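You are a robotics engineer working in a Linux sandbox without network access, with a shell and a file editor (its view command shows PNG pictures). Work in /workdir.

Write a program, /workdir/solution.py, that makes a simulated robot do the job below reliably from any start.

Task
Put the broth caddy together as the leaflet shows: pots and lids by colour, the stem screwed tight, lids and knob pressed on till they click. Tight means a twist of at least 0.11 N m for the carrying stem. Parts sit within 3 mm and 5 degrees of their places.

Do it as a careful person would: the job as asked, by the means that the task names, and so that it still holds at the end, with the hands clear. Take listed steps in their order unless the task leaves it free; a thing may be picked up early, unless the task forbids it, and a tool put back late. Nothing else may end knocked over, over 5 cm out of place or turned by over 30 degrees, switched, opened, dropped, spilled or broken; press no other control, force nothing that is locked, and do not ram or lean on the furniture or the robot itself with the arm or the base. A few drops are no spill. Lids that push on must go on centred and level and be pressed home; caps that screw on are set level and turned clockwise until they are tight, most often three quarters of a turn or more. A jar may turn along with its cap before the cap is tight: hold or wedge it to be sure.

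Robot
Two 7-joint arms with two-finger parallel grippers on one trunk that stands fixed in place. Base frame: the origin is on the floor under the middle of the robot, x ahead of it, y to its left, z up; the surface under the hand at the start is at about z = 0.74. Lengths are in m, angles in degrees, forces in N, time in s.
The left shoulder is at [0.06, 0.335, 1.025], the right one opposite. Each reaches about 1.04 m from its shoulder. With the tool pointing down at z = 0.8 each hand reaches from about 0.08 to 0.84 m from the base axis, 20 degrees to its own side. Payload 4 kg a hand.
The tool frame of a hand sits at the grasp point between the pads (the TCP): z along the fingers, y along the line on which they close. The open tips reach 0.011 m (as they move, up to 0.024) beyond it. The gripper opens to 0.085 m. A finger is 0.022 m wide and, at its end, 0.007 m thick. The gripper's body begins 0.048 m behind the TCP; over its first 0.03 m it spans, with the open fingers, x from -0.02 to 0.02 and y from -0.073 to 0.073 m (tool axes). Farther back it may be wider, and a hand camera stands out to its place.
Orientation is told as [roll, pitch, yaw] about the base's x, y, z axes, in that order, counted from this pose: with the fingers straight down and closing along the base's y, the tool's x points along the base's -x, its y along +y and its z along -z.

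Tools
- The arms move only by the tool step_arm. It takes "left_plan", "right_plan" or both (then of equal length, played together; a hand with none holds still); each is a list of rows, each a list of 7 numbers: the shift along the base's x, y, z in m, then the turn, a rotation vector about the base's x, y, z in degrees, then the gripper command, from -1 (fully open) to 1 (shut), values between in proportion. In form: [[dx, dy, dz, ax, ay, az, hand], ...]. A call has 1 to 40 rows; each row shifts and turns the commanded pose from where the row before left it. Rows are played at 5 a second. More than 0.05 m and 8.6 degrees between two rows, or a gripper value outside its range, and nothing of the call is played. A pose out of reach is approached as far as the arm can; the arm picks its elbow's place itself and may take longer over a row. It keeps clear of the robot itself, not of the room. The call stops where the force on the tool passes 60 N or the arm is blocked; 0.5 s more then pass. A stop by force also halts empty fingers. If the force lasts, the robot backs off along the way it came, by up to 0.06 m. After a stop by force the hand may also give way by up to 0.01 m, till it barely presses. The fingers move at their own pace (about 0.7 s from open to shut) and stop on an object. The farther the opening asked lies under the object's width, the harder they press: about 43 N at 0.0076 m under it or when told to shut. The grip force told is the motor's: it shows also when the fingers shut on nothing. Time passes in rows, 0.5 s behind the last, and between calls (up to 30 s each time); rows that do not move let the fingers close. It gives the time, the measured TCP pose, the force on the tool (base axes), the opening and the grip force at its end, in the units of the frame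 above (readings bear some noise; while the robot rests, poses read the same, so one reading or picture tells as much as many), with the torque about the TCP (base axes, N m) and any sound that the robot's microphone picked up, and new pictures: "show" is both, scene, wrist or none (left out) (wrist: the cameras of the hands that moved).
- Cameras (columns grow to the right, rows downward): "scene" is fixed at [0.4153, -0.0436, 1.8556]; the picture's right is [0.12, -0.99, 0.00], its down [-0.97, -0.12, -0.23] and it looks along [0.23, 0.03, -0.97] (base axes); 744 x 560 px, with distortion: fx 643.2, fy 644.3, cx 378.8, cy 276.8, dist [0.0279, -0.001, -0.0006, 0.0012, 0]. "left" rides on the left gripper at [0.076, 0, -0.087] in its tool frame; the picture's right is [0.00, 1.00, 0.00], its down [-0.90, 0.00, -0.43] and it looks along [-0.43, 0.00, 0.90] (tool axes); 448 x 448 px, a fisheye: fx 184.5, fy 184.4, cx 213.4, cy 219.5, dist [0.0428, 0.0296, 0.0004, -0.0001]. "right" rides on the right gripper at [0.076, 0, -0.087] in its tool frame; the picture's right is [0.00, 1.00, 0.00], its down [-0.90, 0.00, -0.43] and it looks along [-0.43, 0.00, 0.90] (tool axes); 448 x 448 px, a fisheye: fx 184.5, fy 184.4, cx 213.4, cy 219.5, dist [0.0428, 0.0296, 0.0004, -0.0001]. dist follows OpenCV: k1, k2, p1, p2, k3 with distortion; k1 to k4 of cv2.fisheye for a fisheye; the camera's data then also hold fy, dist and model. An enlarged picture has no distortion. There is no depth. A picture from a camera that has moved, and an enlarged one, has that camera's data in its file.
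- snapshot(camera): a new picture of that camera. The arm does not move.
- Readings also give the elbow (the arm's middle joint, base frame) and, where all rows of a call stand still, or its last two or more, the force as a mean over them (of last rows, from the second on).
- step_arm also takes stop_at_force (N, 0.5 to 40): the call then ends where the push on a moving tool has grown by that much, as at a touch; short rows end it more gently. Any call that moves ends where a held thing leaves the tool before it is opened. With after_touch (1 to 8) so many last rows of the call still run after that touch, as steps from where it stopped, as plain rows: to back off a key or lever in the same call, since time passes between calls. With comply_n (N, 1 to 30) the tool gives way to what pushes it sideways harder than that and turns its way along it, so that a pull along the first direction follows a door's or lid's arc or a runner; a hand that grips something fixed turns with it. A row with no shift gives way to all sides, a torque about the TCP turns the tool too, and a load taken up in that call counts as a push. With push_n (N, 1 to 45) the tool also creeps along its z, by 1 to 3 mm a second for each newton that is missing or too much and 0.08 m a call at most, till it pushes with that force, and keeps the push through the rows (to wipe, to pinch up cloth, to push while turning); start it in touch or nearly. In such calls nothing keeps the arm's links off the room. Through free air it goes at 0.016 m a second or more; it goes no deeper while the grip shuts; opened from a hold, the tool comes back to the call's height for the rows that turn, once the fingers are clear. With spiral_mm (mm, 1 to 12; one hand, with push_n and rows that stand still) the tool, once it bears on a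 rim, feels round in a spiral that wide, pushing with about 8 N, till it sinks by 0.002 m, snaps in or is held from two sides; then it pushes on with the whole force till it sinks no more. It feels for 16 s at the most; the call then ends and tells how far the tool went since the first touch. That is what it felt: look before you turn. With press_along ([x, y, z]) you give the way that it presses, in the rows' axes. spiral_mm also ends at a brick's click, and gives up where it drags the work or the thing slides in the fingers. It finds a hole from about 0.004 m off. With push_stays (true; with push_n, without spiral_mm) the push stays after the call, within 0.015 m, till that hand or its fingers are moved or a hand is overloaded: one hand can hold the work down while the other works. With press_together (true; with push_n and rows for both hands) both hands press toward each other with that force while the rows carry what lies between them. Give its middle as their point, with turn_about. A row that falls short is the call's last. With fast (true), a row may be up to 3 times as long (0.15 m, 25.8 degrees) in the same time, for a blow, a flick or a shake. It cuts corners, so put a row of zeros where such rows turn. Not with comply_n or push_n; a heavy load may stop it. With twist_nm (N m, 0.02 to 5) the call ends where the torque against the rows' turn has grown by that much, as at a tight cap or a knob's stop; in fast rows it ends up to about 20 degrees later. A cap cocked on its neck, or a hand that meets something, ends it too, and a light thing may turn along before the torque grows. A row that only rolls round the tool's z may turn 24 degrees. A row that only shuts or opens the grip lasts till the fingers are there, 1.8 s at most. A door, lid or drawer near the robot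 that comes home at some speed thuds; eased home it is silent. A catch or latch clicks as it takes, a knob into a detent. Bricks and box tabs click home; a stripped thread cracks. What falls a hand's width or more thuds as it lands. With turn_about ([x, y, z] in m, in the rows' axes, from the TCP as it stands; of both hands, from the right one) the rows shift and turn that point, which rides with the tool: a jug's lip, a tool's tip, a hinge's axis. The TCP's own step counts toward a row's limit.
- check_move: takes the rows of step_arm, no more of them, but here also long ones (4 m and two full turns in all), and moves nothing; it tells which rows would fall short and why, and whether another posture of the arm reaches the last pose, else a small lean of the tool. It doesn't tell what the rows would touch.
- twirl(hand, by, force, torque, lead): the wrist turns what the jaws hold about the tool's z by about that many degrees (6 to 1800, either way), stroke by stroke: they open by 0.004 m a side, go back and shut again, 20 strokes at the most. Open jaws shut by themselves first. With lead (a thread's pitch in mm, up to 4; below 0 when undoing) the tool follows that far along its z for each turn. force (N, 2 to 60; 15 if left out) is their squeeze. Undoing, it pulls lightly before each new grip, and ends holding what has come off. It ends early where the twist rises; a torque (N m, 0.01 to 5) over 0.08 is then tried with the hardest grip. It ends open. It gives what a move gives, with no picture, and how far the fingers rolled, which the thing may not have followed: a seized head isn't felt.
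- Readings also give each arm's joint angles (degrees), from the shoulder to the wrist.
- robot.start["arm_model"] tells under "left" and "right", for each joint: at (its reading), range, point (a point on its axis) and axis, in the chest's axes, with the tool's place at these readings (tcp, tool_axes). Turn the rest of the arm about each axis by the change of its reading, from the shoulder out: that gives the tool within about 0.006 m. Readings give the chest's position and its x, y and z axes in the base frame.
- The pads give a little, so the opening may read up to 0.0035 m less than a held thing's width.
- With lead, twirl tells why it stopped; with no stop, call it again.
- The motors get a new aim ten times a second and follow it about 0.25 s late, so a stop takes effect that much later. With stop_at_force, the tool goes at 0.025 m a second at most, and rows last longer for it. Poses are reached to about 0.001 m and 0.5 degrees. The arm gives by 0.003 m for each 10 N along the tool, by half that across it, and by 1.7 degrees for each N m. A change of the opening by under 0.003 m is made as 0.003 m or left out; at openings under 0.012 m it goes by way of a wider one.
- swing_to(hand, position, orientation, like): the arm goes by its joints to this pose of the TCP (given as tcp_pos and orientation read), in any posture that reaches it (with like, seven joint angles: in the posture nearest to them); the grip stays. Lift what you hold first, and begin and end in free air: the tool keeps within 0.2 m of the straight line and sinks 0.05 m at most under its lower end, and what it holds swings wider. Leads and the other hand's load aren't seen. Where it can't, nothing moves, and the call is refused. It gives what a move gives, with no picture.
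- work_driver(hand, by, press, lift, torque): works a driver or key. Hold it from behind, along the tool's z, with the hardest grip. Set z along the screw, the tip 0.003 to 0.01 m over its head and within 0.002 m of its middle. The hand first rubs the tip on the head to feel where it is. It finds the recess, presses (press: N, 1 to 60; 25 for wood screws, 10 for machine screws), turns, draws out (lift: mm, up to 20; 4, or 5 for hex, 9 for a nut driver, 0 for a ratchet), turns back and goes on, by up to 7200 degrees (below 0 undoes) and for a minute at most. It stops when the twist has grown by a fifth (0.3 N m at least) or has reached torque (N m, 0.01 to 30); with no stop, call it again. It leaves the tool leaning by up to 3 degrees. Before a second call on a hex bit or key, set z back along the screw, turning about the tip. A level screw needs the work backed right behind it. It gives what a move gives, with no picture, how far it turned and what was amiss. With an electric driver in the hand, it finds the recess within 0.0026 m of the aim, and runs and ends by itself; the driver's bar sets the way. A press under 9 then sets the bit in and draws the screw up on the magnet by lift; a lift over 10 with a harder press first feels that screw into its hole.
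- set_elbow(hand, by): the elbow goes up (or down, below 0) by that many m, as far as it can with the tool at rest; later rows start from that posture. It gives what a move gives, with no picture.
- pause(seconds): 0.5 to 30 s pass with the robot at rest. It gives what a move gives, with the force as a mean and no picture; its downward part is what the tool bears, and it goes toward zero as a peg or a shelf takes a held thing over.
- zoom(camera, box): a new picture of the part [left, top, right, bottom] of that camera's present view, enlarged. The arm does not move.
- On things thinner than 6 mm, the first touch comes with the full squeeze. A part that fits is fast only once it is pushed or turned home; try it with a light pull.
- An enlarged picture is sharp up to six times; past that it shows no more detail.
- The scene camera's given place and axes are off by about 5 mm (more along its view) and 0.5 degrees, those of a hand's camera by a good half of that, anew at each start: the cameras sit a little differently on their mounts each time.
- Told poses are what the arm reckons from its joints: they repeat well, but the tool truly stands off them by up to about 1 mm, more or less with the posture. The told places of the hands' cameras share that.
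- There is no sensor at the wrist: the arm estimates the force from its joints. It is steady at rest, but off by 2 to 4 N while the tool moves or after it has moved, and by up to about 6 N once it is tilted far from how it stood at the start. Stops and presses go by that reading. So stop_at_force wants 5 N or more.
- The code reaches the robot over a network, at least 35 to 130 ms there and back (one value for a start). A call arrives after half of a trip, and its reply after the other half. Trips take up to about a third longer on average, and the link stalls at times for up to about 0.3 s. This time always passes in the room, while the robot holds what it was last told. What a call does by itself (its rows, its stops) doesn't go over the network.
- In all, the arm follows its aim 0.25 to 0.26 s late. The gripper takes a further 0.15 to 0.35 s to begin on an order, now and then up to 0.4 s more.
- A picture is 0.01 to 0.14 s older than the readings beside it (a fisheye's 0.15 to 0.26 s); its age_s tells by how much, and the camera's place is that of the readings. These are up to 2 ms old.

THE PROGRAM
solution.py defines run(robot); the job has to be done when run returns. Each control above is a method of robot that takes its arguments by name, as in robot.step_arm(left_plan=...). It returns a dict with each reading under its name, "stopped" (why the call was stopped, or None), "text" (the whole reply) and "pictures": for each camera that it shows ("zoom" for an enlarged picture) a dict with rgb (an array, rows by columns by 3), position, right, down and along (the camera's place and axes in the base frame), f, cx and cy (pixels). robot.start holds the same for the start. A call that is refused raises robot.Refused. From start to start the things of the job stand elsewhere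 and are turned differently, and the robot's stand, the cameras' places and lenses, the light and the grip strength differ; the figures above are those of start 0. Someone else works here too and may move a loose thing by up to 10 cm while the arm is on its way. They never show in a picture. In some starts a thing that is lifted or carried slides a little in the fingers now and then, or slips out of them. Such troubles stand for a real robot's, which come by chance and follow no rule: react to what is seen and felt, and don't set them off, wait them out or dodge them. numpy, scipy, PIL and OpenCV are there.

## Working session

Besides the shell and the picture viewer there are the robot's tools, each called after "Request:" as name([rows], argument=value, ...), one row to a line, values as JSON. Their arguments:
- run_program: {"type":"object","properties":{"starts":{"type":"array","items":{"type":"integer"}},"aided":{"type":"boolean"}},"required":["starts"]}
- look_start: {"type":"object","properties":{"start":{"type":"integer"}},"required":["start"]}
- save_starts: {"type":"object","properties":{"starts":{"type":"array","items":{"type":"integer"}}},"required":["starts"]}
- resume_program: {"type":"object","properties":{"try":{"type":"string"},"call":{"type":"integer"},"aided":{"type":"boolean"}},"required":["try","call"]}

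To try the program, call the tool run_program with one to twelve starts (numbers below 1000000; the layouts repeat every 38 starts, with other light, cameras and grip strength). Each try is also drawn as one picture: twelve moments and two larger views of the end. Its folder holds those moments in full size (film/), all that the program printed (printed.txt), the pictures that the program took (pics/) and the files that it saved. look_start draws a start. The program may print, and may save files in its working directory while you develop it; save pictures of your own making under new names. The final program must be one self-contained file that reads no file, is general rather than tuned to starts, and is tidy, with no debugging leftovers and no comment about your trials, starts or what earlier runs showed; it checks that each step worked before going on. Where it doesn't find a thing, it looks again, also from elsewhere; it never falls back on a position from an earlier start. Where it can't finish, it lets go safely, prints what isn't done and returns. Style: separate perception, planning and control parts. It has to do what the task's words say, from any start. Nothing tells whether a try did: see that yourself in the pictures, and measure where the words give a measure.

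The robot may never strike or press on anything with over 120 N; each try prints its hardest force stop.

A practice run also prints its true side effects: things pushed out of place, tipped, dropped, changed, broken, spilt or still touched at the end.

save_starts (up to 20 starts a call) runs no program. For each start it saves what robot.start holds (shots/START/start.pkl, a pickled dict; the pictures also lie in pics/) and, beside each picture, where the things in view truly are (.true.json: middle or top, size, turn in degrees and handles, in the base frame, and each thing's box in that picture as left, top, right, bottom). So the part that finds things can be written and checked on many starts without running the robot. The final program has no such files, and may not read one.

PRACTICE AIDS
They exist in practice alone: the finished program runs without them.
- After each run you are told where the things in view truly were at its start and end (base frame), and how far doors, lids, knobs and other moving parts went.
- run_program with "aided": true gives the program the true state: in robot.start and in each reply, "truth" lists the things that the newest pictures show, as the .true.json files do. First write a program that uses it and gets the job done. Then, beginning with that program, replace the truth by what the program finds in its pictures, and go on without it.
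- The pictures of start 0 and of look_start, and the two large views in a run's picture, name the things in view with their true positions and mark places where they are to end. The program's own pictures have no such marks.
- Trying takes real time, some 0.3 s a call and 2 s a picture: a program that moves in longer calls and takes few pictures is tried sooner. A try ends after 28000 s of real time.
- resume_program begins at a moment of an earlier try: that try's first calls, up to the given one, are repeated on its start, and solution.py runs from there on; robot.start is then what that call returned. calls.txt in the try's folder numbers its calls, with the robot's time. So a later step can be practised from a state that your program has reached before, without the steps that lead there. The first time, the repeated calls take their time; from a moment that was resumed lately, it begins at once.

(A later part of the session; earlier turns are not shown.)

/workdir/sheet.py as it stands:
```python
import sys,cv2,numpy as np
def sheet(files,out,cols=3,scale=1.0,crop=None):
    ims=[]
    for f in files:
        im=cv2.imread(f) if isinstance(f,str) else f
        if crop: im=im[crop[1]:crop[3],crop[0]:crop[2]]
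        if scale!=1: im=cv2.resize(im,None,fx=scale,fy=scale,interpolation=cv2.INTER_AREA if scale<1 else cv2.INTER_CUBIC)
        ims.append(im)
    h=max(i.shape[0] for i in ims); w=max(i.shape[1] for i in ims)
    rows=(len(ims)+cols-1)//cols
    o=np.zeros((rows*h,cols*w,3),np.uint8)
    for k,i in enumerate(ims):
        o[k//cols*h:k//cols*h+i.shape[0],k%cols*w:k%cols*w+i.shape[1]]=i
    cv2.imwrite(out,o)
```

View /tmp/a.png

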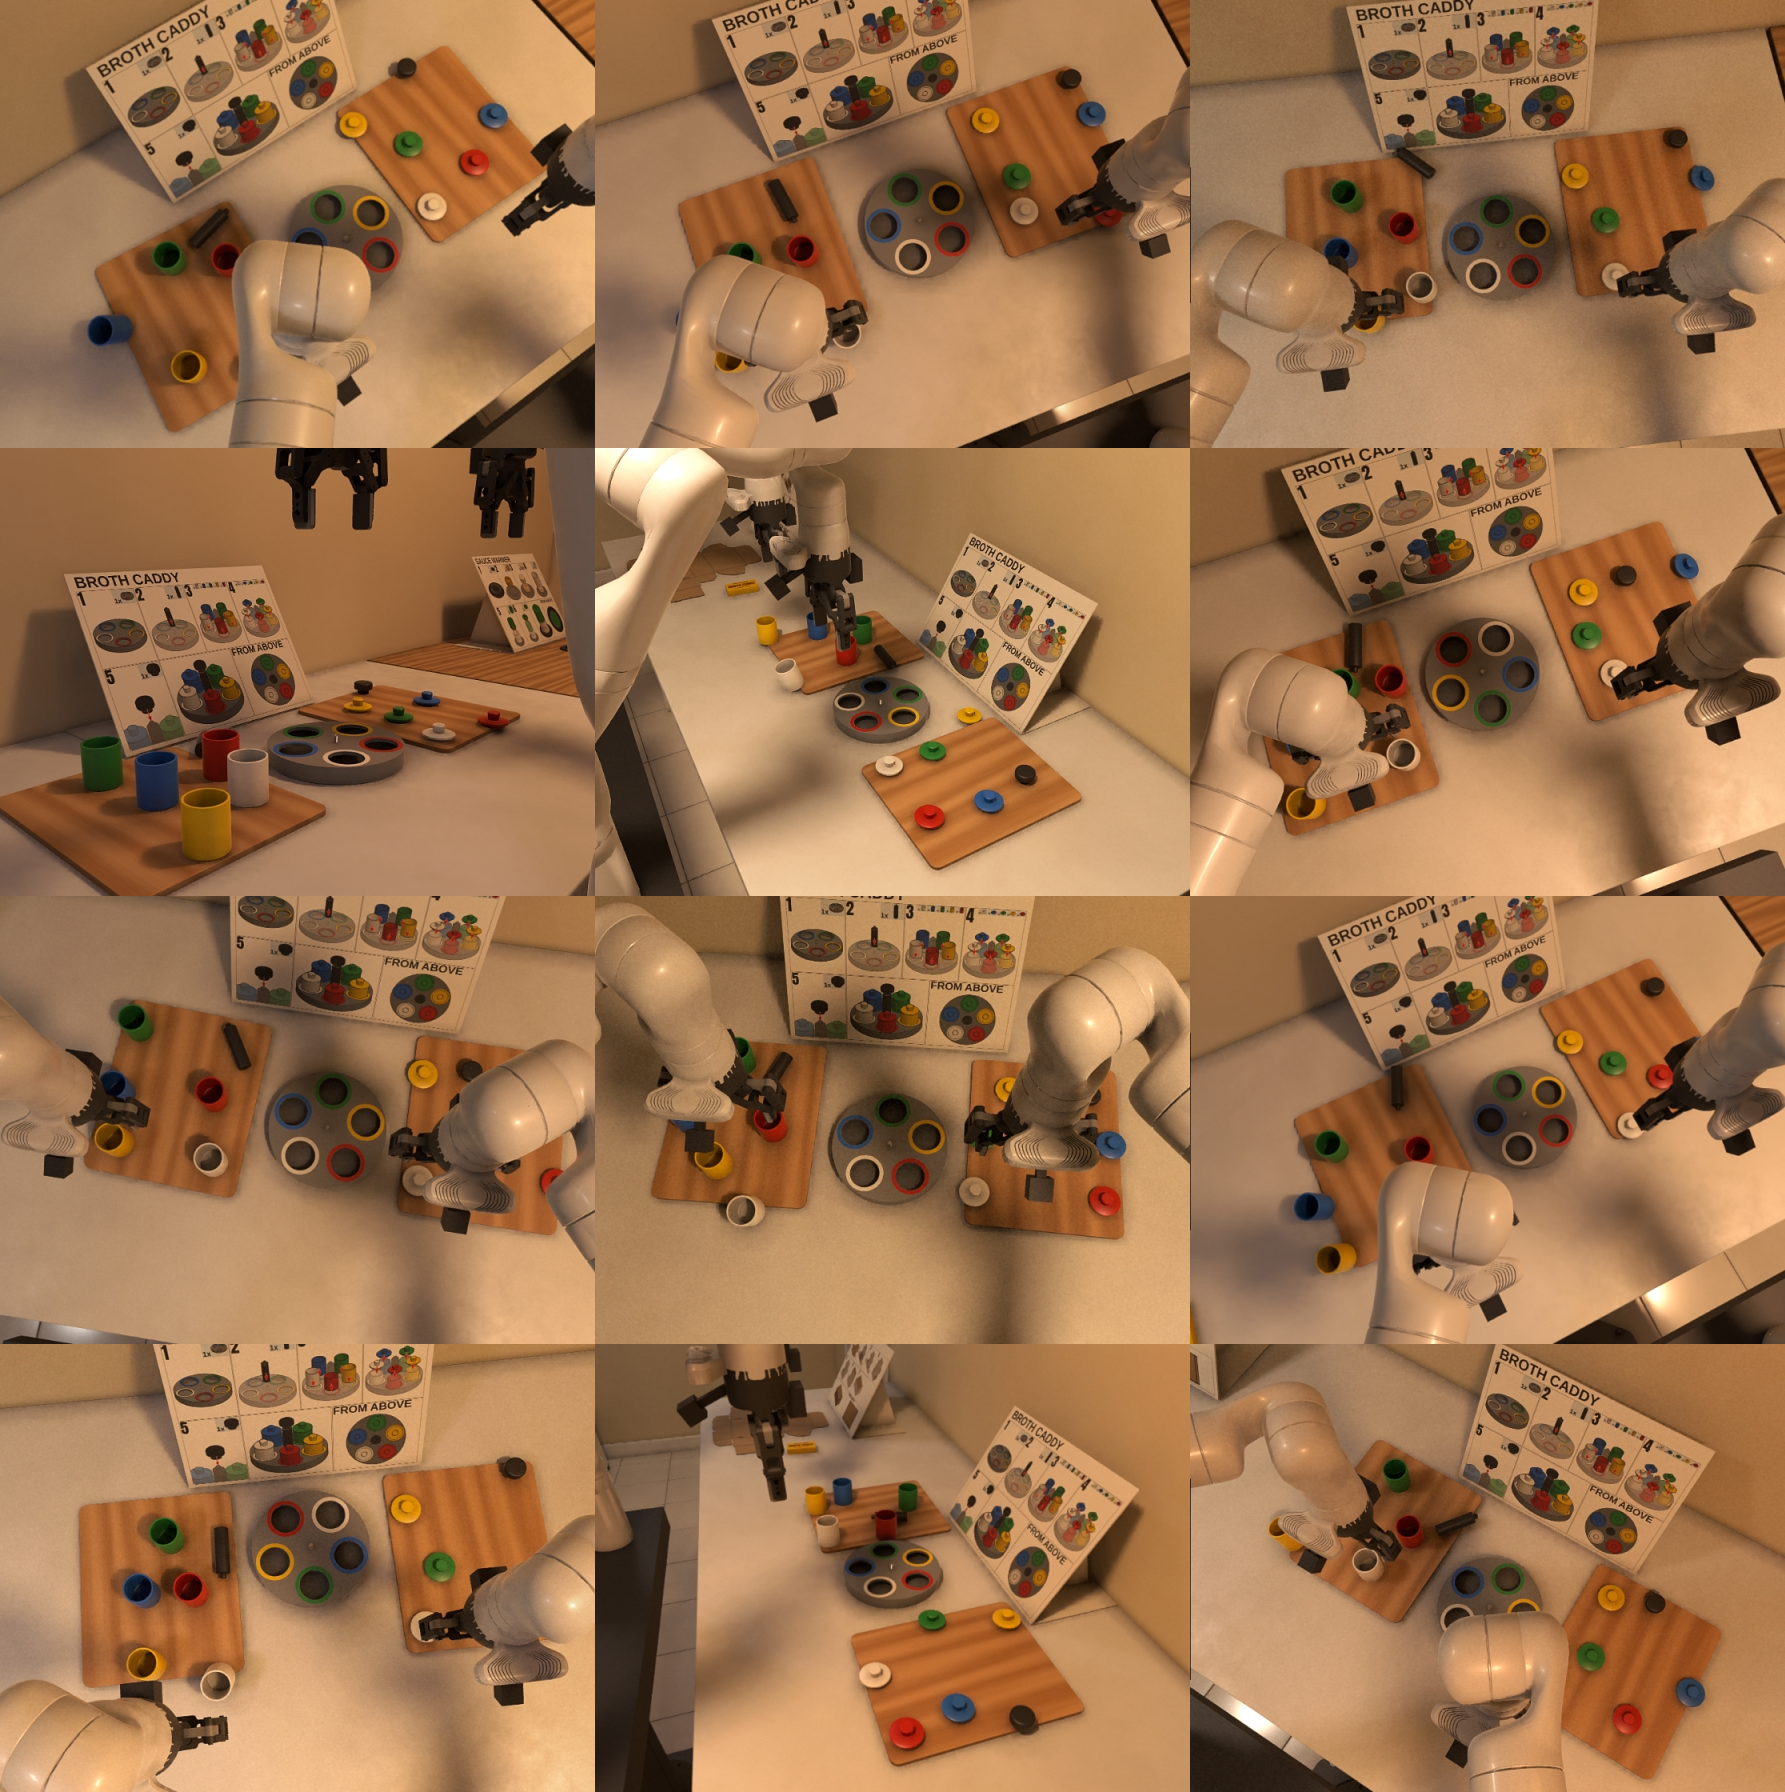

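```bash
cd /workdir; cat > solution.py <<'E'
import numpy as np, cv2
def run(robot):
    print(robot.start.get('truth'))
    def z(cam,box,name):
        r=robot.zoom(camera=cam,box=box)
        p=r['pictures']['zoom']
        print(name,p['rgb'].shape,{k:v for k,v in p.items() if k!='rgb'}, r['text'])
        cv2.imwrite(name+'.png',p['rgb'][...,::-1])
    z('scene',[70,140,400,390],'leaf')
    z('scene',[80,150,230,270],'leaf1')
    z('scene',[200,150,350,270],'leaf2')
    z('scene',[110,250,260,390],'leaf3')
    z('scene',[330,320,510,430],'caddy')
    z('scene',[410,280,560,380],'lids')
    z('scene',[200,340,340,450],'pots')
    z('left',[120,150,270,300],'lz')
E
```

```text
(no output)
```

Request:
run_program(starts=[4], aided=true)

```text
start 4: the program ran to its end; ended at 1 s after 8 calls; force stops 0; side effects: none; picture: runs/003_start4/film.png
truly, at the start (base frame, m): broth caddy middle [0.584, -0.068, 0.759], turned -91.0 degrees; red broth pot middle [0.642, 0.103, 0.777], turned 2.0 degrees; yellow broth pot middle [0.498, 0.242, 0.777], turned -137.0 degrees; green broth pot middle [0.73, 0.228, 0.777], turned -72.0 degrees; blue broth pot middle [0.63, 0.212, 0.777], turned -104.0 degrees; white broth pot middle [0.557, 0.131, 0.777], turned -87.0 degrees; carrying stem middle [0.742, 0.053, 0.756], turned -41.0 degrees; carrying knob middle [0.77, -0.38, 0.76], turned -96.0 degrees; red pot lid middle [0.477, -0.362, 0.76], turned -50.0 degrees; yellow pot lid middle [0.7, -0.272, 0.76], turned -90.0 degrees; green pot lid middle [0.61, -0.272, 0.76], turned -90.0 degrees; blue pot lid middle [0.631, -0.399, 0.76], turned 100.0 degrees; white pot lid middle [0.508, -0.235, 0.76], turned -116.0 degrees; lid board middle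 [0.63, -0.332, 0.744], turned -90.0 degrees; pot board middle [0.63, 0.212, 0.744], turned -90.0 degrees
truly, at the end (base frame, m): broth caddy middle [0.584, -0.068, 0.759], turned -91.0 degrees; red broth pot middle [0.642, 0.103, 0.777], turned 2.0 degrees; yellow broth pot middle [0.498, 0.242, 0.777], turned -137.0 degrees; green broth pot middle [0.73, 0.228, 0.777], turned -72.0 degrees; blue broth pot middle [0.63, 0.212, 0.777], turned -104.0 degrees; white broth pot middle [0.557, 0.131, 0.777], turned -87.0 degrees; carrying stem middle [0.742, 0.053, 0.756], turned -41.0 degrees; carrying knob middle [0.77, -0.38, 0.76], turned -96.0 degrees; red pot lid middle [0.477, -0.362, 0.76], turned -50.0 degrees; yellow pot lid middle [0.7, -0.272, 0.76], turned -90.0 degrees; green pot lid middle [0.61, -0.272, 0.76], turned -90.0 degrees; blue pot lid middle [0.631, -0.399, 0.76], turned 100.0 degrees; white pot lid middle [0.508, -0.235, 0.76], turned -116.0 degrees; lid board middle [0.63, -0.332, 0.744], turned -90.0 degrees; pot board middle [0.63, 0.212, 0.744], turned -90.0 degrees
e': [0.27, 0.32, 0.008], 'yaw': -90.0, 'tilt': 0, 'foot_top_z': [0.74, 0.748]}]
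leaf (564, 744, 3) {'position': array([0.0314, 0.5987, 1.0653]), 'right': array([-0.7313, -0.6821,  0.    ]), 'down': array([-0.1481,  0.1588, -0.9761]), 'along': array([ 0.6658, -0.7138, -0.2172]), 'f': 1722.3, 'cx': 696.0, 'cy': 308.6, 'age_s': 0.046} 2.26 times; it has an f, cx and cy of its own
leaf1 (564, 744, 3) {'position': array([0.0314, 0.5987, 1.0653]), 'right': array([-0.7313, -0.6821,  0.    ]), 'down': array([-0.1481,  0.1588, -0.9761]), 'along': array([ 0.6658, -0.7138, -0.2172]), 'f': 3592.4, 'cx': 1424.8, 'cy': 596.0, 'age_s': 0.015} 4.72 times; it has an f, cx and cy of its own
leaf2 (564, 744, 3) {'position': array([0.0314, 0.5987, 1.0653]), 'right': array([-0.7313, -0.6821,  0.    ]), 'down': array([-0.1481,  0.1588, -0.9761]), 'along': array([ 0.6658, -0.7138, -0.2172]), 'f': 3590.0, 'cx': 860.9, 'cy': 596.0, 'age_s': 0.015} 4.71 times; it has an f, cx and cy of its own
leaf3 (564, 744, 3) {'position': array([0.0314, 0.5987, 1.0653]), 'right': array([-0.7313, -0.6821,  0.    ]), 'down': array([-0.1481,  0.1588, -0.9761]), 'along': array([ 0.6658, -0.7138, -0.2172]), 'f': 3078.4, 'cx': 1153.8, 'cy': 107.8, 'age_s': 0.025} 4.04 times; it has an f, cx and cy of its own
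caddy (564, 744, 3) {'position': array([0.0314, 0.5987, 1.0653]), 'right': array([-0.7313, -0.6821,  0.    ]), 'down': array([-0.1481,  0.1588, -0.9761]), 'along': array([ 0.6658, -0.7138, -0.2172]), 'f': 3152.0, 'cx': 201.9, 'cy': -123.2, 'age_s': 0.034} 4.14 times; it has an f, cx and cy of its own
lids (564, 744, 3) {'position': array([0.0314, 0.5987, 1.0653]), 'right': array([-0.7313, -0.6821,  0.    ]), 'down': array([-0.1481,  0.1588, -0.9761]), 'along': array([ 0.6658, -0.7138, -0.2172]), 'f': 3786.9, 'cx': -154.8, 'cy': 18.3, 'age_s': 0.024} 4.97 times; it has an f, cx and cy of its own
pots (564, 744, 3) {'position': array([0.0314, 0.5987, 1.0653]), 'right': array([-0.7313, -0.6821,  0.    ]), 'down': array([-0.1481,  0.1588, -0.9761]), 'along': array([ 0.6658, -0.7138, -0.2172]), 'f': 3919.8, 'cx': 931.5, 'cy': -324.6, 'age_s': 0.014} 5.15 times; it has an f, cx and cy of its own
lz (448, 448, 3) {'position': array([0.3697, 0.1035, 1.1688]), 'right': array([-2.e-04,  1.e+00, -1.e-03]), 'down': array([9.027e-01, 6.000e-04, 4.305e-01]), 'along': array([ 4.305e-01, -9.000e-04, -9.027e-01]), 'f': 484.4, 'cx': 283.4, 'cy': 205.8, 'age_s': 0.225} 2.63 times; it has an f, cx and cy of its own
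```

```bash
cd /workdir; ls runs/003_start4 runs/003_start4/*/; head -c 3000 runs/003_start4/printed.txt; python3 -c "
from sheet import *
d='runs/003_start4/'
sheet([d+n+'.png' for n in ['leaf1','leaf2','leaf3','caddy','lids','pots']],'/tmp/a.png',2,1)
"
```

```text
runs/003_start4:
caddy.png
calls.txt
film
film.png
leaf.png
leaf1.png
leaf2.png
leaf3.png
lids.png
lz.png
pics
pots.png
printed.txt
solution.py

runs/003_start4/film/:
00_0s.png
01_0s.png
02_0s.png
03_0s.png
04_0s.png
05_0s.png
06_1s.png
07_1s.png
08_1s.png
09_1s.png
10_1s.png
11_1s.png

runs/003_start4/pics/:
000_left.json
000_left.png
000_right.json
000_right.png
000_scene.json
000_scene.png
001_zoom.json
001_zoom.png
002_zoom.json
002_zoom.png
003_zoom.json
003_zoom.png
004_zoom.json
004_zoom.png
005_zoom.json
005_zoom.png
006_zoom.json
006_zoom.png
007_zoom.json
007_zoom.png
008_zoom.json
008_zoom.png
[{'name': 'broth caddy', 'centre': [0.584, -0.068, 0.759], 'size': [0.204, 0.204, 0.038], 'yaw': -91.0, 'tilt': 0, 'foot_top_z': [0.74, 0.778]}, {'name': 'red broth pot', 'centre': [0.642, 0.103, 0.777], 'size': [0.05, 0.05, 0.058], 'yaw': 2.0, 'tilt': 0, 'foot_top_z': [0.748, 0.806]}, {'name': 'yellow broth pot', 'centre': [0.498, 0.242, 0.777], 'size': [0.05, 0.05, 0.058], 'yaw': -137.0, 'tilt': 0, 'foot_top_z': [0.748, 0.806]}, {'name': 'green broth pot', 'centre': [0.73, 0.228, 0.777], 'size': [0.05, 0.05, 0.058], 'yaw': -72.0, 'tilt': 0, 'foot_top_z': [0.748, 0.806]}, {'name': 'blue broth pot', 'centre': [0.63, 0.212, 0.777], 'size': [0.05, 0.05, 0.058], 'yaw': -104.0, 'tilt': 0, 'foot_top_z': [0.748, 0.806]}, {'name': 'white broth pot', 'centre': [0.557, 0.131, 0.777], 'size': [0.05, 0.05, 0.058], 'yaw': -87.0, 'tilt': 0, 'foot_top_z': [0.748, 0.806]}, {'name': 'carrying stem', 'centre': [0.742, 0.053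, 0.756], 'size': [0.025, 0.025, 0.089], 'yaw': -41.0, 'tilt': 96, 'foot_top_z': [0.739, 0.774]}, {'name': 'carrying knob', 'centre': [0.77, -0.38, 0.76], 'size': [0.038, 0.038, 0.024], 'yaw': -96.0, 'tilt': 0, 'foot_top_z': [0.748, 0.772]}, {'name': 'red pot lid', 'centre': [0.477, -0.362, 0.76], 'size': [0.052, 0.052, 0.024], 'yaw': -50.0, 'tilt': 0, 'foot_top_z': [0.748, 0.771]}, {'name': 'yellow pot lid', 'centre': [0.7, -0.272, 0.76], 'size': [0.052, 0.052, 0.024], 'yaw': -90.0, 'tilt': 0, 'foot_top_z': [0.748, 0.771]}, {'name': 'green pot lid', 'centre': [0.61, -0.272, 0.76], 'size': [0.052, 0.052, 0.024], 'yaw': -90.0, 'tilt': 0, 'foot_top_z': [0.748, 0.771]}, {'name': 'blue pot lid', 'centre': [0.631, -0.399, 0.76], 'size': [0.052, 0.052, 0.024], 'yaw': 100.0, 'tilt': 0, 'foot_top_z': [0.748, 0.771]}, {'name': 'white pot lid', 'centre': [0.508, -0.235, 0.76], 'size': [0.052, 0.052, 0.024], 'yaw': -116.0, 'tilt': 0, 'foot_top_z': [0.748, 0.771]}, {'name': 'lid board', 'centre': [0.63, -0.332, 0.744], 'size': [0.27, 0.32, 0.008], 'yaw': -90.0, 'tilt': 0, 'foot_top_z': [0.74, 0.748]}, {'name': 'pot board', 'centre': [0.63, 0.212, 0.744], 'size': [0.27, 0.32, 0.008], 'yaw': -90.0, 'tilt': 0, 'foot_top_z': [0.74, 0.748]}]
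leaf (564, 744, 3) {'position': array([0.0314, 0.5987, 1.0653]), 'right': array([-0.7313, -0.6821,  0.    ]), 'down': array([-0.1481,  0.1588, -0.9761]), 'along': array([ 0.6658, -0.7138, -0.2172]), 'f': 1722.3, 'cx': 696.0, 'cy': 308.6, 'age_s': 0.046} 2.26 times; it has an f, cx and cy of its own
leaf1 (564, 744, 3) {'position': array([0.0314, 0.5987, 1.0653]), 'right': array([-0.7313, -0.6821,  0.    ]), 'down': array([-0.1481,  0.1588, -0.9761]), 'along': array([ 0.6658, -0.7138, -0.2172]), 'f': 3592.4, 'cx': 1424.8, 'cy': 596.0, 'age_s': 0.015} 4.72 times; it has an f, cx and cy of its own
leaf2 (564, 744, 3) {'position': array([0.0314, 0.5987, 1.0653]), 'right': array([-0.7313, -0.6821,  0.    ]), 'down': array([-0.1481,  0.1588, -0.9761]), 'along': array([ 0.6658, -0.7138, -0.2172]), 'f': 3590.0, 'cx': 860.9, 'cy': 5
```

View /tmp/a.png

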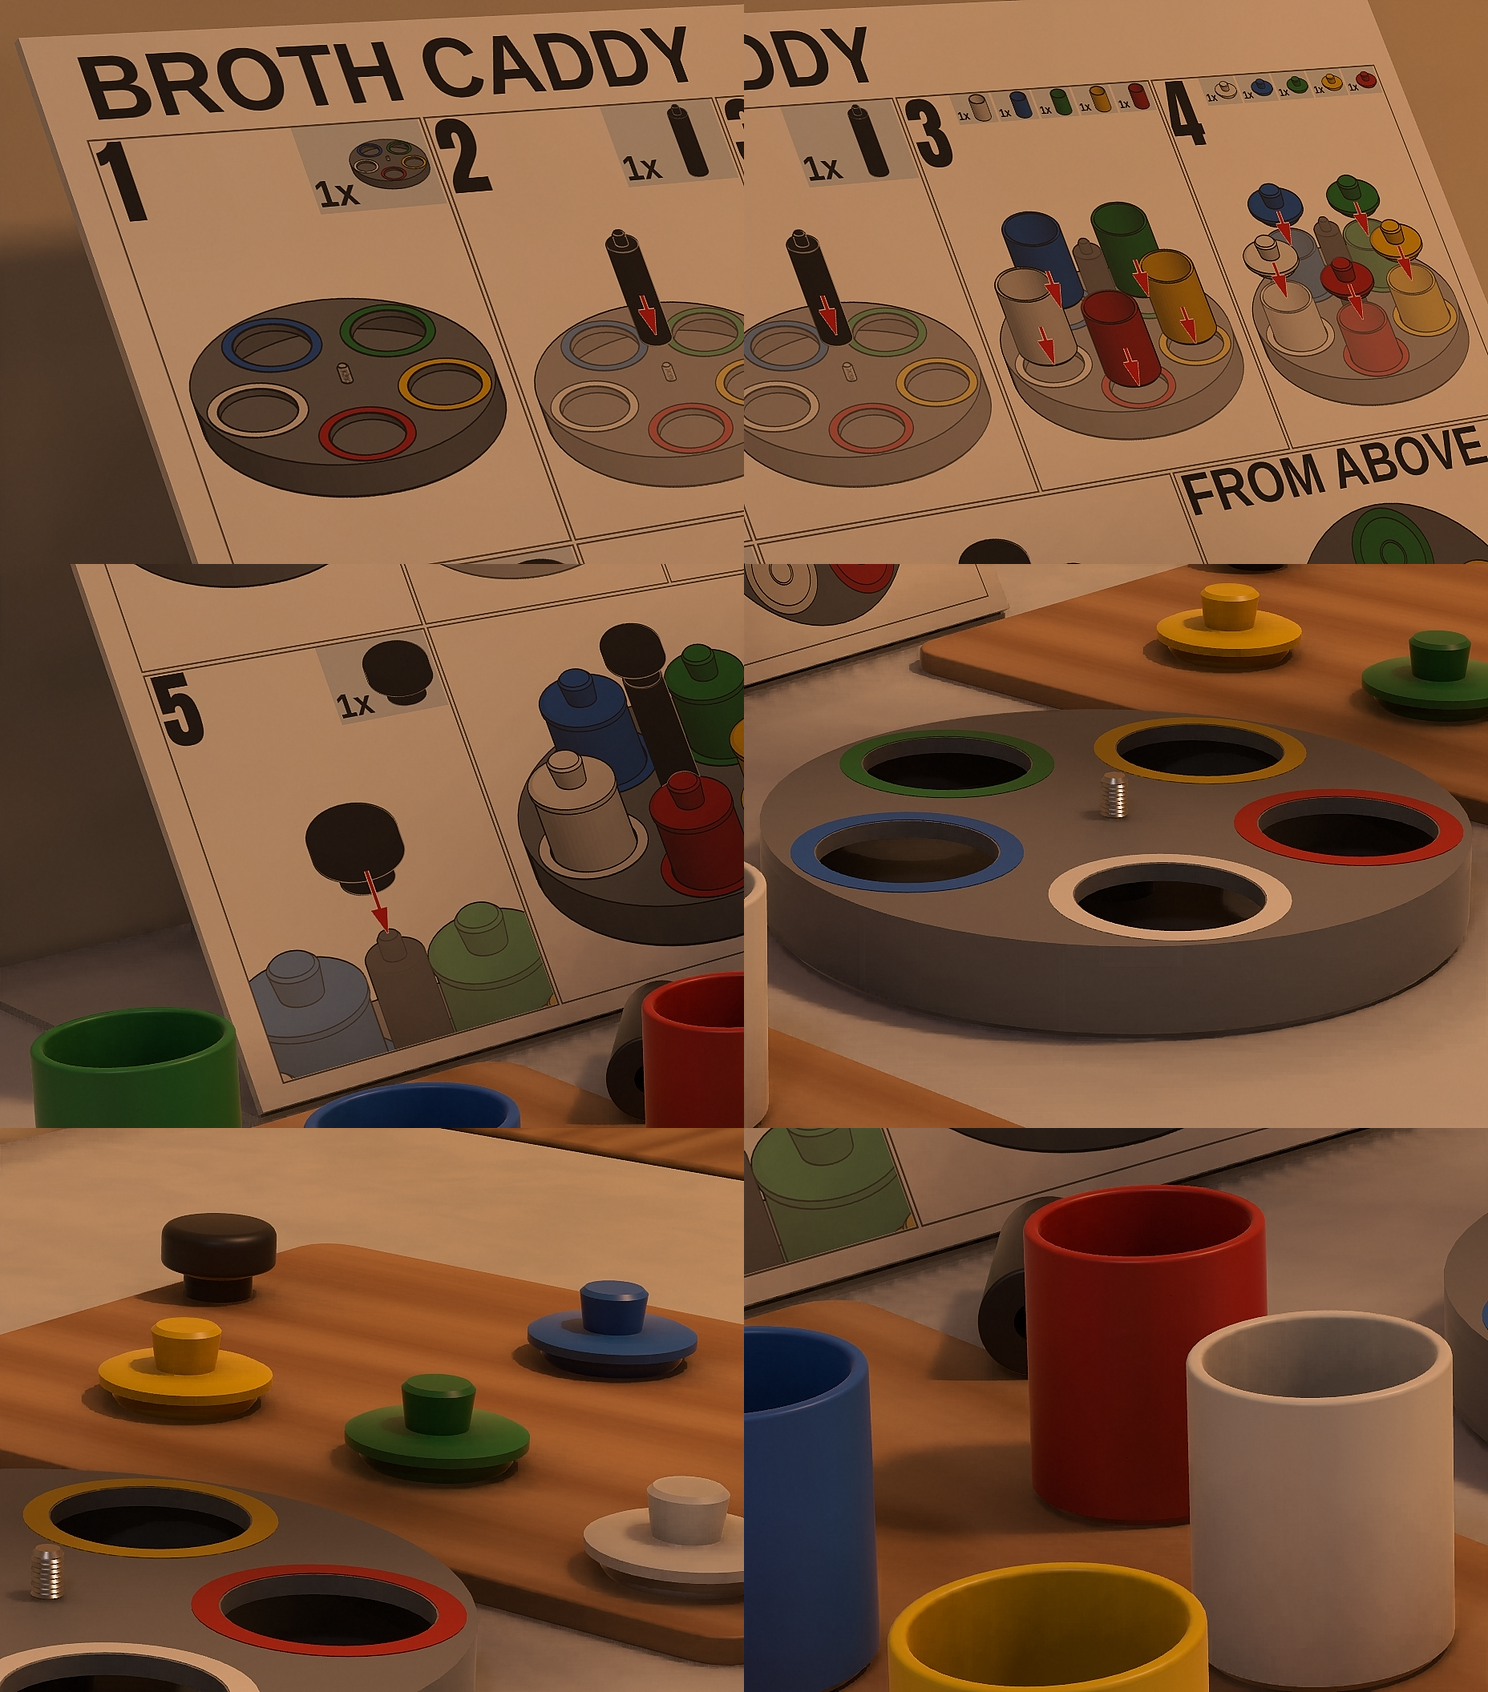

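```bash
mkdir -p /workdir/exp && cd /workdir && cat > exp/base.py <<'E'
import numpy as np, cv2, pickle
from scipy.spatial.transform import Rotation as Rot
R0=np.diag([-1.,1,-1])
def rz(d): return Rot.from_euler('z',d,degrees=True).as_matrix()
def ry(d): return Rot.from_euler('y',d,degrees=True).as_matrix()
def rx(d): return Rot.from_euler('x',d,degrees=True).as_matrix()
def gcmd(w): return float(np.clip(1-2*w/0.085,-1,1))
class Bot:
    def __init__(s,robot):
        s.r=robot; s.last=dict(robot.start); s.g={'left':-1,'right':-1}; s.log=[]
    def up(s,r,v=False):
        s.last.update(r)
        if v: print('>>',' | '.join(l for l in r['text'].split('\n') if 'chest' not in l and 'elbow' not in l))
        return r
    def p(s,h): return np.array(s.last[h+'_tcp_pos'])
    def R(s,h): return Rot.from_euler('xyz',s.last[h+'_orientation'],degrees=True).as_matrix()@R0
    def brief(s,h,tag=''):
        l=s.last
        print(tag,h,'t',l['time_s'],l[h+'_tcp_pos'],l[h+'_orientation'],'F',l[h+'_ft_force'],'T',l[h+'_wrist_torque'],'w',l[h+'_width'],l[h+'_gripper_force'],'stop',l['stopped'],'|',[x for x in l['text'].split('\n') if not x.startswith(('left_','right_','chest','time_s'))])
    def go(s,h,p=None,R=None,g=None,step=0.04,**kw):
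        p=s.p(h) if p is None else np.array(p,float); R=s.R(h) if R is None else R
        if g is not None: s.g[h]=g
        d=p-s.p(h); rv=Rot.from_matrix(R@s.R(h).T).as_rotvec(degrees=True)
        n=int(max(1,np.ceil(np.linalg.norm(d)/step),np.ceil(np.linalg.norm(rv)/8.4)))
        rows=[[*(d/n),*(rv/n),s.g[h]] for _ in range(n)]
        rows=[[float(x) for x in r] for r in rows]
        for i in range(0,n,40): r=s.up(s.r.step_arm(**{h+'_plan':rows[i:i+40]},**kw))
        return r
    def grip(s,h,g,**kw):
        s.g[h]=g
        return s.up(s.r.step_arm(**{h+'_plan':[[0,0,0,0,0,0,g]]},**kw))
    def snap(s,cam,name=''):
        r=s.r.snapshot(camera=cam); p=r['pictures'][cam]; s.keep(p,cam,name,r); return p
    def keep(s,p,cam,name,r):
        s.log.append(dict(pic=p,cam=cam,name=name,state={k:v for k,v in s.last.items() if k not in('pictures','text')},truth=r.get('truth')))
        cv2.imwrite(f'{len(s.log):02d}_{name}.png',p['rgb'][...,::-1])
    def proj(s,cam,P):
        c=s.r.start['pictures'][cam]
        M=np.array([c['right'],c['down'],c['along']]); o=np.array(c['position'])
        if cam!='scene':
            R1=Rot.from_euler('xyz',s.r.start[cam+'_orientation'],degrees=True).as_matrix()@R0
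            T=s.R(cam)@R1.T
            o=s.p(cam)+T@(o-np.array(s.r.start[cam+'_tcp_pos'])); M=M@T.T
        q=(np.atleast_2d(P)-o)@M.T
        if cam=='scene': return q[:,:2]/q[:,2:]*c['f']+[c['cx'],c['cy']]
        r=np.hypot(q[:,0],q[:,1]); t=np.arctan2(r,q[:,2]); k=c['dist']
        td=t*(1+k[0]*t**2+k[1]*t**4+k[2]*t**6+k[3]*t**8)
        return q[:,:2]*(td/np.maximum(r,1e-9))[:,None]*c['f']+[c['cx'],c['cy']]
    def zoom(s,cam,P,rad,name=''):
        D=np.array([[np.cos(a)*np.cos(e),np.sin(a)*np.cos(e),np.sin(e)] for a in np.arange(0,6.28,.4) for e in(-1,-.5,0,.5,1)])
        u=s.proj(cam,np.array(P)+rad*D); lo=u.min(0); hi=u.max(0)
        W=[744,560] if cam=='scene' else [448,448]
        box=[int(max(0,lo[0])),int(max(0,lo[1])),int(min(W[0],hi[0])),int(min(W[1],hi[1]))]
        r=s.r.zoom(camera=cam,box=box); p=r['pictures']['zoom']; s.keep(p,cam,name,r)
        print('zoom',name,box,p['f'],p['cx'],p['cy'],r['text'])
        return p
    def save(s): pickle.dump(s.log,open('log.pkl','wb'))
def truth(r): return {t['name']:t for t in r['truth']}
E
cat > exp/e1.py <<'E'
def run(robot):
    b=Bot(robot); T=truth(robot.start)
    c=np.array(T['broth caddy']['centre']); st=np.array(T['carrying stem']['centre'])
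    b.go('right',[0.55,-0.35,1.0],R0); b.brief('right')
    b.go('left',[c[0]+0.0,c[1],0.92],R0); b.brief('left'); print(b.last['left_joint angles'])
    b.snap('left','fish'); b.zoom('left',c,0.11,'caddy')
    for y in (60,120,180):
        b.go('left',[c[0],c[1],0.92],rz(y)@R0); b.brief('left'); print(b.last['left_joint angles'])
        b.zoom('left',c,0.11,'caddy')
    b.go('left',None,rz(90)@R0)
    b.go('left',[st[0],st[1],0.9],R0); b.brief('left'); b.zoom('left',st,0.055,'stem')
    for n in ('white broth pot','yellow broth pot'):
        p=np.array(T[n]['centre'])
        b.go('left',[p[0],p[1],0.87],R0); b.brief('left'); b.zoom('left',p,0.05,n.split()[0])
    b.snap('left','fish')
    for n in ('white pot lid','red pot lid','carrying knob'):
        p=np.array(T[n]['centre'])
        b.go('right',[p[0],p[1],0.83],R0); b.brief('right'); b.zoom('right',p,0.04,n.split()[0])
    b.save()
E
cat exp/base.py exp/e1.py > solution.py
```

```text
(no output)
```

Request:
run_program(starts=[32], aided=true)

```text
start 32: the program ran to its end; ended at 28 s after 24 calls; force stops 0; side effects: none; picture: runs/004_start32/film.png
truly, at the start (base frame, m): broth caddy middle [0.568, -0.054, 0.759], turned -84.0 degrees; red broth pot middle [0.61, 0.152, 0.777], turned -90.0 degrees; yellow broth pot middle [0.454, 0.304, 0.774], turned -171.0 degrees; green broth pot middle [0.635, 0.369, 0.773], turned -40.0 degrees; blue broth pot middle [0.559, 0.359, 0.775], turned -177.0 degrees; white broth pot middle [0.484, 0.125, 0.777], turned 148.0 degrees; carrying stem middle [0.7, 0.152, 0.792], turned -90.0 degrees; carrying knob middle [0.787, -0.436, 0.76], turned -10.0 degrees; red pot lid middle [0.538, -0.481, 0.756], turned -13.0 degrees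; yellow pot lid middle [0.739, -0.26, 0.76], turned -86.0 degrees; green pot lid middle [0.61, -0.272, 0.76], turned -90.0 degrees; blue pot lid middle [0.651, -0.441, 0.76], turned -27.0 degrees; white pot lid middle [0.528, -0.307, 0.76], turned -55.0 degrees; pot board middle [0.63, 0.212, 0.744], turned -90.0 degrees; lid board middle [0.63, -0.332, 0.744], turned -90.0 degrees
truly, at the end (base frame, m): broth caddy middle [0.568, -0.054, 0.759], turned -84.0 degrees; red broth pot middle [0.61, 0.152, 0.777], turned -90.0 degrees; yellow broth pot middle [0.454, 0.304, 0.774], turned -171.0 degrees; green broth pot middle [0.635, 0.369, 0.773], turned -40.0 degrees; blue broth pot middle [0.559, 0.359, 0.775], turned -177.0 degrees; white broth pot middle [0.484, 0.125, 0.777], turned 148.0 degrees; carrying stem middle [0.7, 0.152, 0.792], turned -90.0 degrees; carrying knob middle [0.787, -0.436, 0.76], turned -10.0 degrees; red pot lid middle [0.538, -0.481, 0.756], turned -13.0 degrees; yellow pot lid middle [0.739, -0.26, 0.76], turned -86.0 degrees; green pot lid middle [0.61, -0.272, 0.76], turned -90.0 degrees; blue pot lid middle [0.651, -0.441, 0.76], turned -27.0 degrees; white pot lid middle [0.528, -0.307, 0.76], turned -55.0 degrees; lid board middle [0.63, -0.332, 0.744], turned -90.0 degrees; pot board middle [0.63, 0.212, 0.744], turned -90.0 degrees; broth cube pack middle [0.51, 0.66, 0.749], turned -6.0 degrees
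539, 0.9207] [0.2, 0.0, 119.7] F [2.7, -0.1, 1.4] T [-0.1, 0.42, 0.01] w 0.0852 0.0 stop None | ["left joints allow a turn about the tool's z of: [170.0, -210.0]"]
[27.9, 53.6, -25.0, 48.6, 20.0, 81.1, 13.7]
zoom caddy [131, 111, 293, 271] 433.0 228.1 308.7 2.35 times; it has an f, cx and cy of its own
 left t 10.7 [0.5677, -0.0536, 0.9193] [0.1, -0.1, -179.7] F [2.3, -0.5, -0.2] T [-0.14, 0.33, -0.12] w 0.0852 0.1 stop None | ["left joints allow a turn about the tool's z of: [230.0, -150.0]"]
[31.8, 52.0, -13.8, 49.5, 10.9, 79.5, -42.7]
zoom caddy [132, 110, 294, 271] 431.9 225.1 309.8 2.34 times; it has an f, cx and cy of its own
 left t 16.2 [0.699, 0.1516, 0.8999] [-0.4, 0.2, 0.2] F [2.1, 0.3, 0.4] T [-0.22, 0.39, 0.0] w 0.0852 0.0 stop None | ["left joints allow a turn about the tool's z of: [30.0, -350.0]"]
zoom stem [166, 158, 261, 256] 805.9 223.3 283.2 4.37 times; it has an f, cx and cy of its own
 left t 18.0 [0.4843, 0.1254, 0.871] [0.1, -0.3, 0.1] F [1.4, -1.3, 0.3] T [0.06, 0.33, -0.22] w 0.0852 0.1 stop None | ["left joints allow a turn about the tool's z of: [70.0, -360.0]"]
zoom white [166, 163, 258, 258] 834.6 230.8 267.8 4.52 times; it has an f, cx and cy of its own
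 left t 19.7 [0.4541, 0.3049, 0.8697] [0.0, 0.1, 0.0] F [1.5, -1.3, -1.3] T [0.0, 0.35, -0.01] w 0.0852 0.0 stop None | ["left joints allow a turn about the tool's z of: [60.0, -360.0]"]
zoom yellow [166, 164, 258, 257] 852.9 230.9 268.8 4.62 times; it has an f, cx and cy of its own
 right t 21.4 [0.5281, -0.3066, 0.8303] [-0.1, 0.2, 0.0] F [-0.7, -0.1, 2.1] T [0.02, -0.24, 0.06] w 0.0852 0.0 stop None | ["right joints allow a turn about the tool's z of: [360.0, -50.0]"]
zoom white [170, 180, 253, 263] 964.2 234.3 212.8 5.23 times; it has an f, cx and cy of its own
 right t 23.8 [0.5388, -0.481, 0.8298] [-0.1, 0.2, 0.0] F [-1.1, 0.5, 0.2] T [-0.01, -0.27, 0.08] w 0.0852 0.0 stop None | ["right joints allow a turn about the tool's z of: [360.0, -30.0]"]
zoom red [171, 178, 252, 260] 976.3 234.4 226.6 5.29 times; it has an f, cx and cy of its own
 right t 28.2 [0.7648, -0.4403, 0.8298] [0.2, -0.3, 0.2] F [0.7, -0.1, 1.1] T [0.06, 0.01, 0.17] w 0.0852 0.1 stop None | ['right hand out of reach, approached as far as the arm can: row 7 (row 7: joint 7 at its end (1 is at the shoulder); short by 0.022 m and 0.0 degrees)', "right joints allow a turn about the tool's z of: [350.0, 0.0]"]
zoom carrying [176, 201, 255, 280] 999.9 211.7 102.9 5.42 times; it has an f, cx and cy of its own
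```

```bash
cd /workdir; head -8 runs/004_start32/printed.txt | cut -c1-300; cat runs/004_start32/calls.txt | head -5 | cut -c1-200; python3 -c "
from sheet import *
import glob
sheet(sorted(glob.glob('runs/004_start32/[01]*.png')),'/tmp/a.png',4,1)
"
```

```text
 right t 1.4 [0.5498, -0.3509, 1.0] [0.2, 0.0, 0.0] F [-0.1, 1.3, 1.8] T [-0.17, -0.06, 0.1] w 0.0852 0.0 stop None | ["right joints allow a turn about the tool's z of: [360.0, -40.0]"]
 left t 3.8 [0.5681, -0.0547, 0.9193] [0.3, 0.1, 0.0] F [2.4, 0.2, 0.1] T [-0.12, 0.44, -0.3] w 0.0852 0.0 stop None | ["left joints allow a turn about the tool's z of: [50.0, -330.0]"]
[22.0, 58.4, -46.9, 47.8, 38.7, 85.8, 125.1]
zoom caddy [131, 111, 294, 272] 430.1 226.6 306.8 2.33 times; it has an f, cx and cy of its own
 left t 6.2 [0.5681, -0.0544, 0.9209] [-0.4, 0.0, 60.2] F [0.6, -0.1, -0.1] T [-0.03, 0.08, -0.32] w 0.0852 0.0 stop None | ["left joints allow a turn about the tool's z of: [110.0, -270.0]"]
[24.1, 55.4, -37.2, 49.3, 30.3, 82.3, 68.1]
zoom caddy [132, 112, 295, 271] 430.9 223.4 306.4 2.34 times; it has an f, cx and cy of its own
 left t 8.4 [0.5686, -0.0539, 0.9207] [0.2, 0.0, 119.7] F [2.7, -0.1, 1.4] T [-0.1, 0.42, 0.01] w 0.0852 0.0 stop None | ["left joints allow a turn about the tool's z of: [170.0, -210.0]"]
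1 1.4 s step_arm
2 3.8 s step_arm
3 3.9 s snapshot
4 3.9 s zoom
5 6.2 s step_arm
```

View /tmp/a.png

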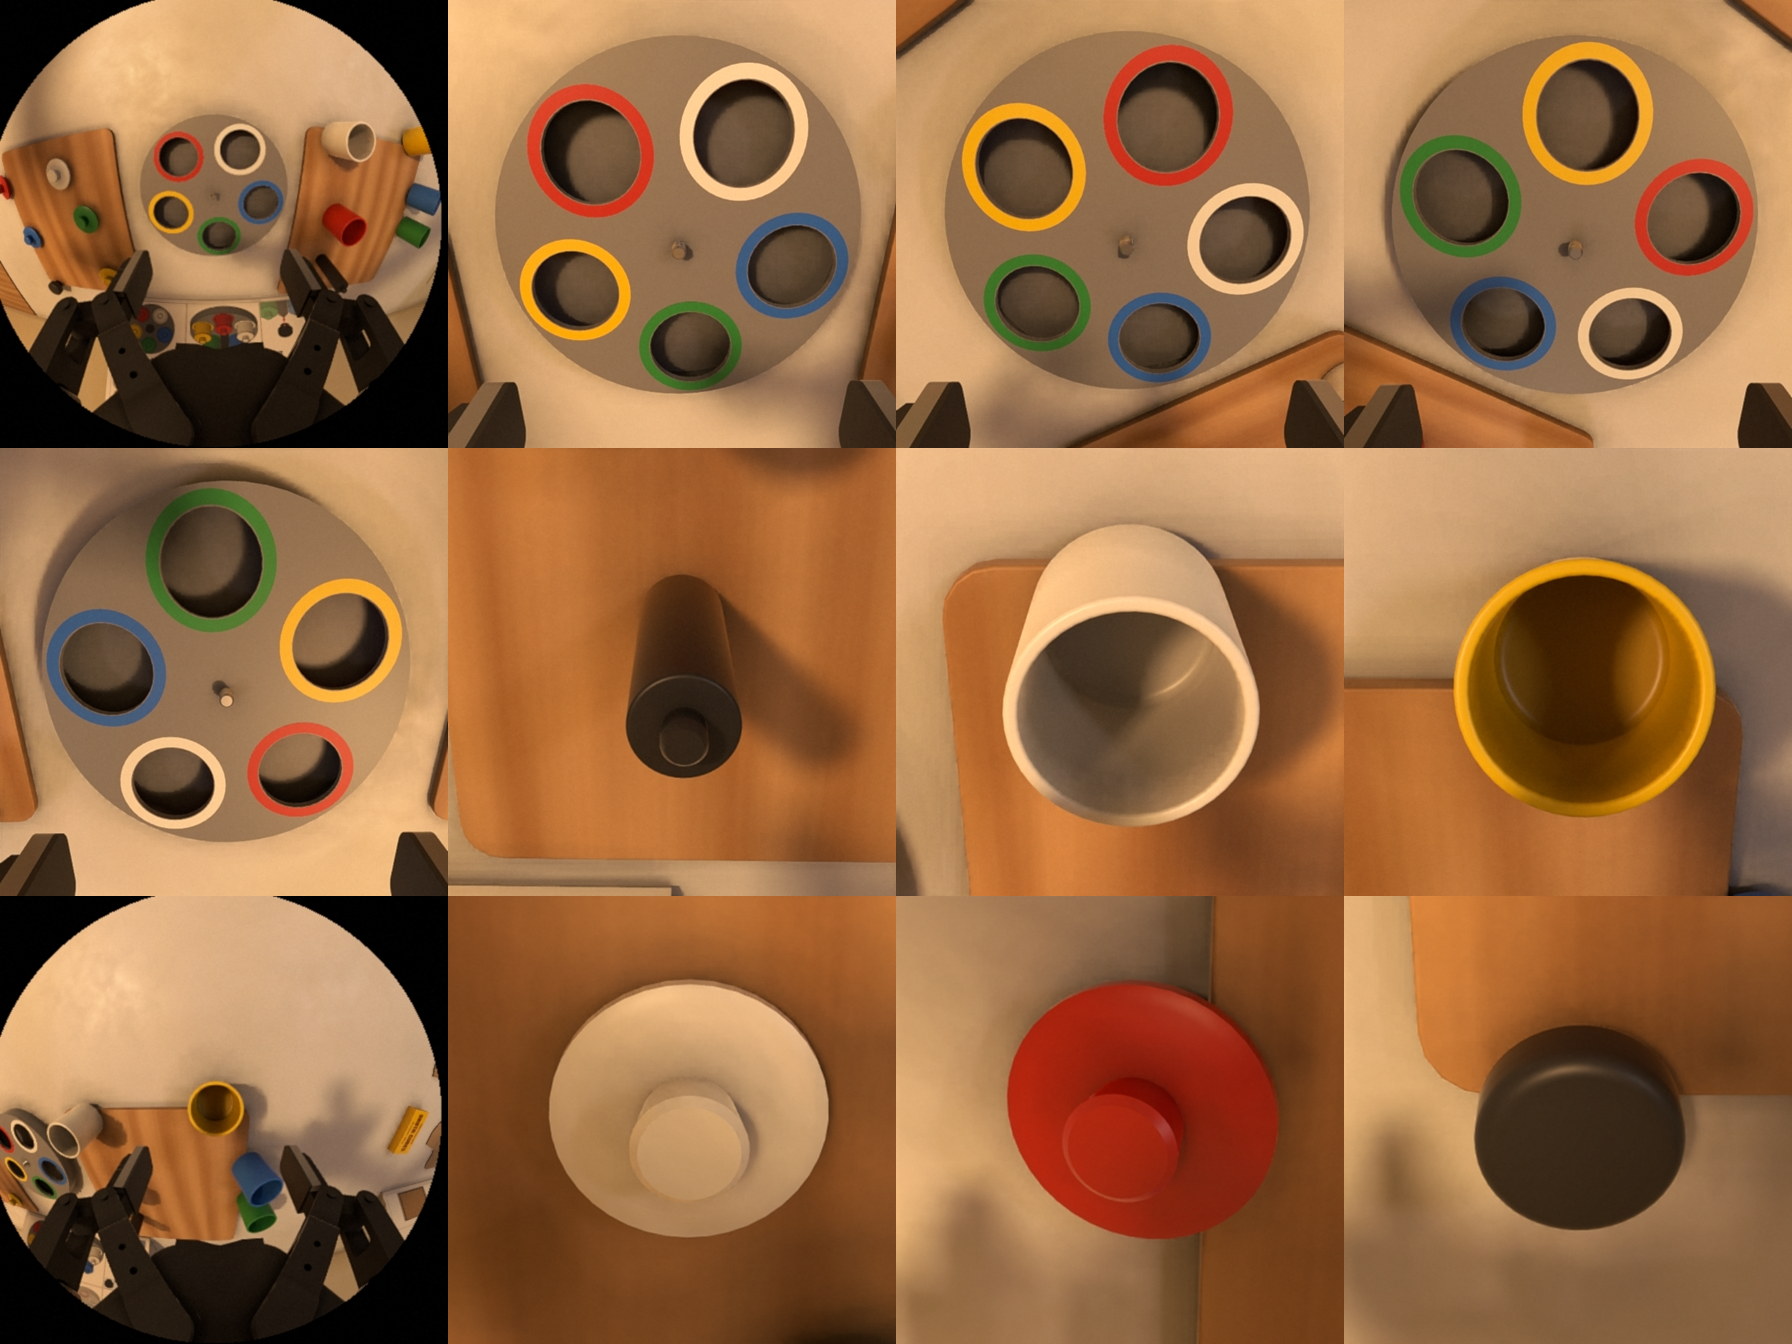

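```bash
cd /workdir && cat > exp/e2.py <<'E'
def run(robot):
    b=Bot(robot); T=truth(robot.start)
    def tr(*names):
        r=robot.snapshot(camera='left'); t=truth(r); t.update(truth(robot.snapshot(camera='scene')))
        for n in names: print('   TRUE',{k:v for k,v in t.get(n,{}).items() if k in('name','centre','yaw','tilt','foot_top_z')})
    c=np.array(T['broth caddy']['centre']); st=np.array(T['carrying stem']['centre'])
    b.go('right',[0.55,-0.35,1.0],R0)
    Y=rz(90)@R0
    b.go('left',[st[0],st[1],0.9],Y,g=gcmd(0.05)); b.go('left',[st[0],st[1],0.9],Y);b.brief('left')
    b.go('left',[st[0],st[1],0.823],Y); b.brief('left')
    b.go('left',[st[0],st[1],0.823],Y); b.brief('left')
    b.grip('left',1); b.brief('left','gripped')
    b.go('left',[st[0],st[1],0.90],Y); b.brief('left')
    b.go('left',[c[0],c[1],0.90],Y); b.brief('left')
    b.go('left',[c[0],c[1],0.858],Y); b.brief('left')
    b.go('left',[c[0],c[1],0.858],Y); b.brief('left')
    b.zoom('left',[c[0],c[1],0.79],0.06,'held'); b.snap('left','fish'); b.zoom('left',[c[0],c[1],0.765],0.11,'caddy')
    tr('carrying stem','broth caddy')
    b.go('left',[c[0],c[1],0.835],Y,step=0.002,stop_at_force=6); b.brief('left','touch')
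    tr('carrying stem','broth caddy')
    b.up(robot.step_arm(left_plan=[[0,0,0,0,0,0,1]]*5,push_n=8)); b.brief('left','push')
    tr('carrying stem','broth caddy')
    b.up(robot.step_arm(left_plan=[[0,0,0,0,0,-10,1]]*9,push_n=8,twist_nm=0.1)); b.brief('left','turn')
    tr('carrying stem','broth caddy')
    for i in range(5):
        b.up(robot.twirl(hand='left',by=360,force=20,torque=0.15,lead=1.25)); b.brief('left','twirl')
        tr('carrying stem','broth caddy')
    b.save()
E
cat exp/base.py exp/e2.py > solution.py
```

```text
(no output)
```

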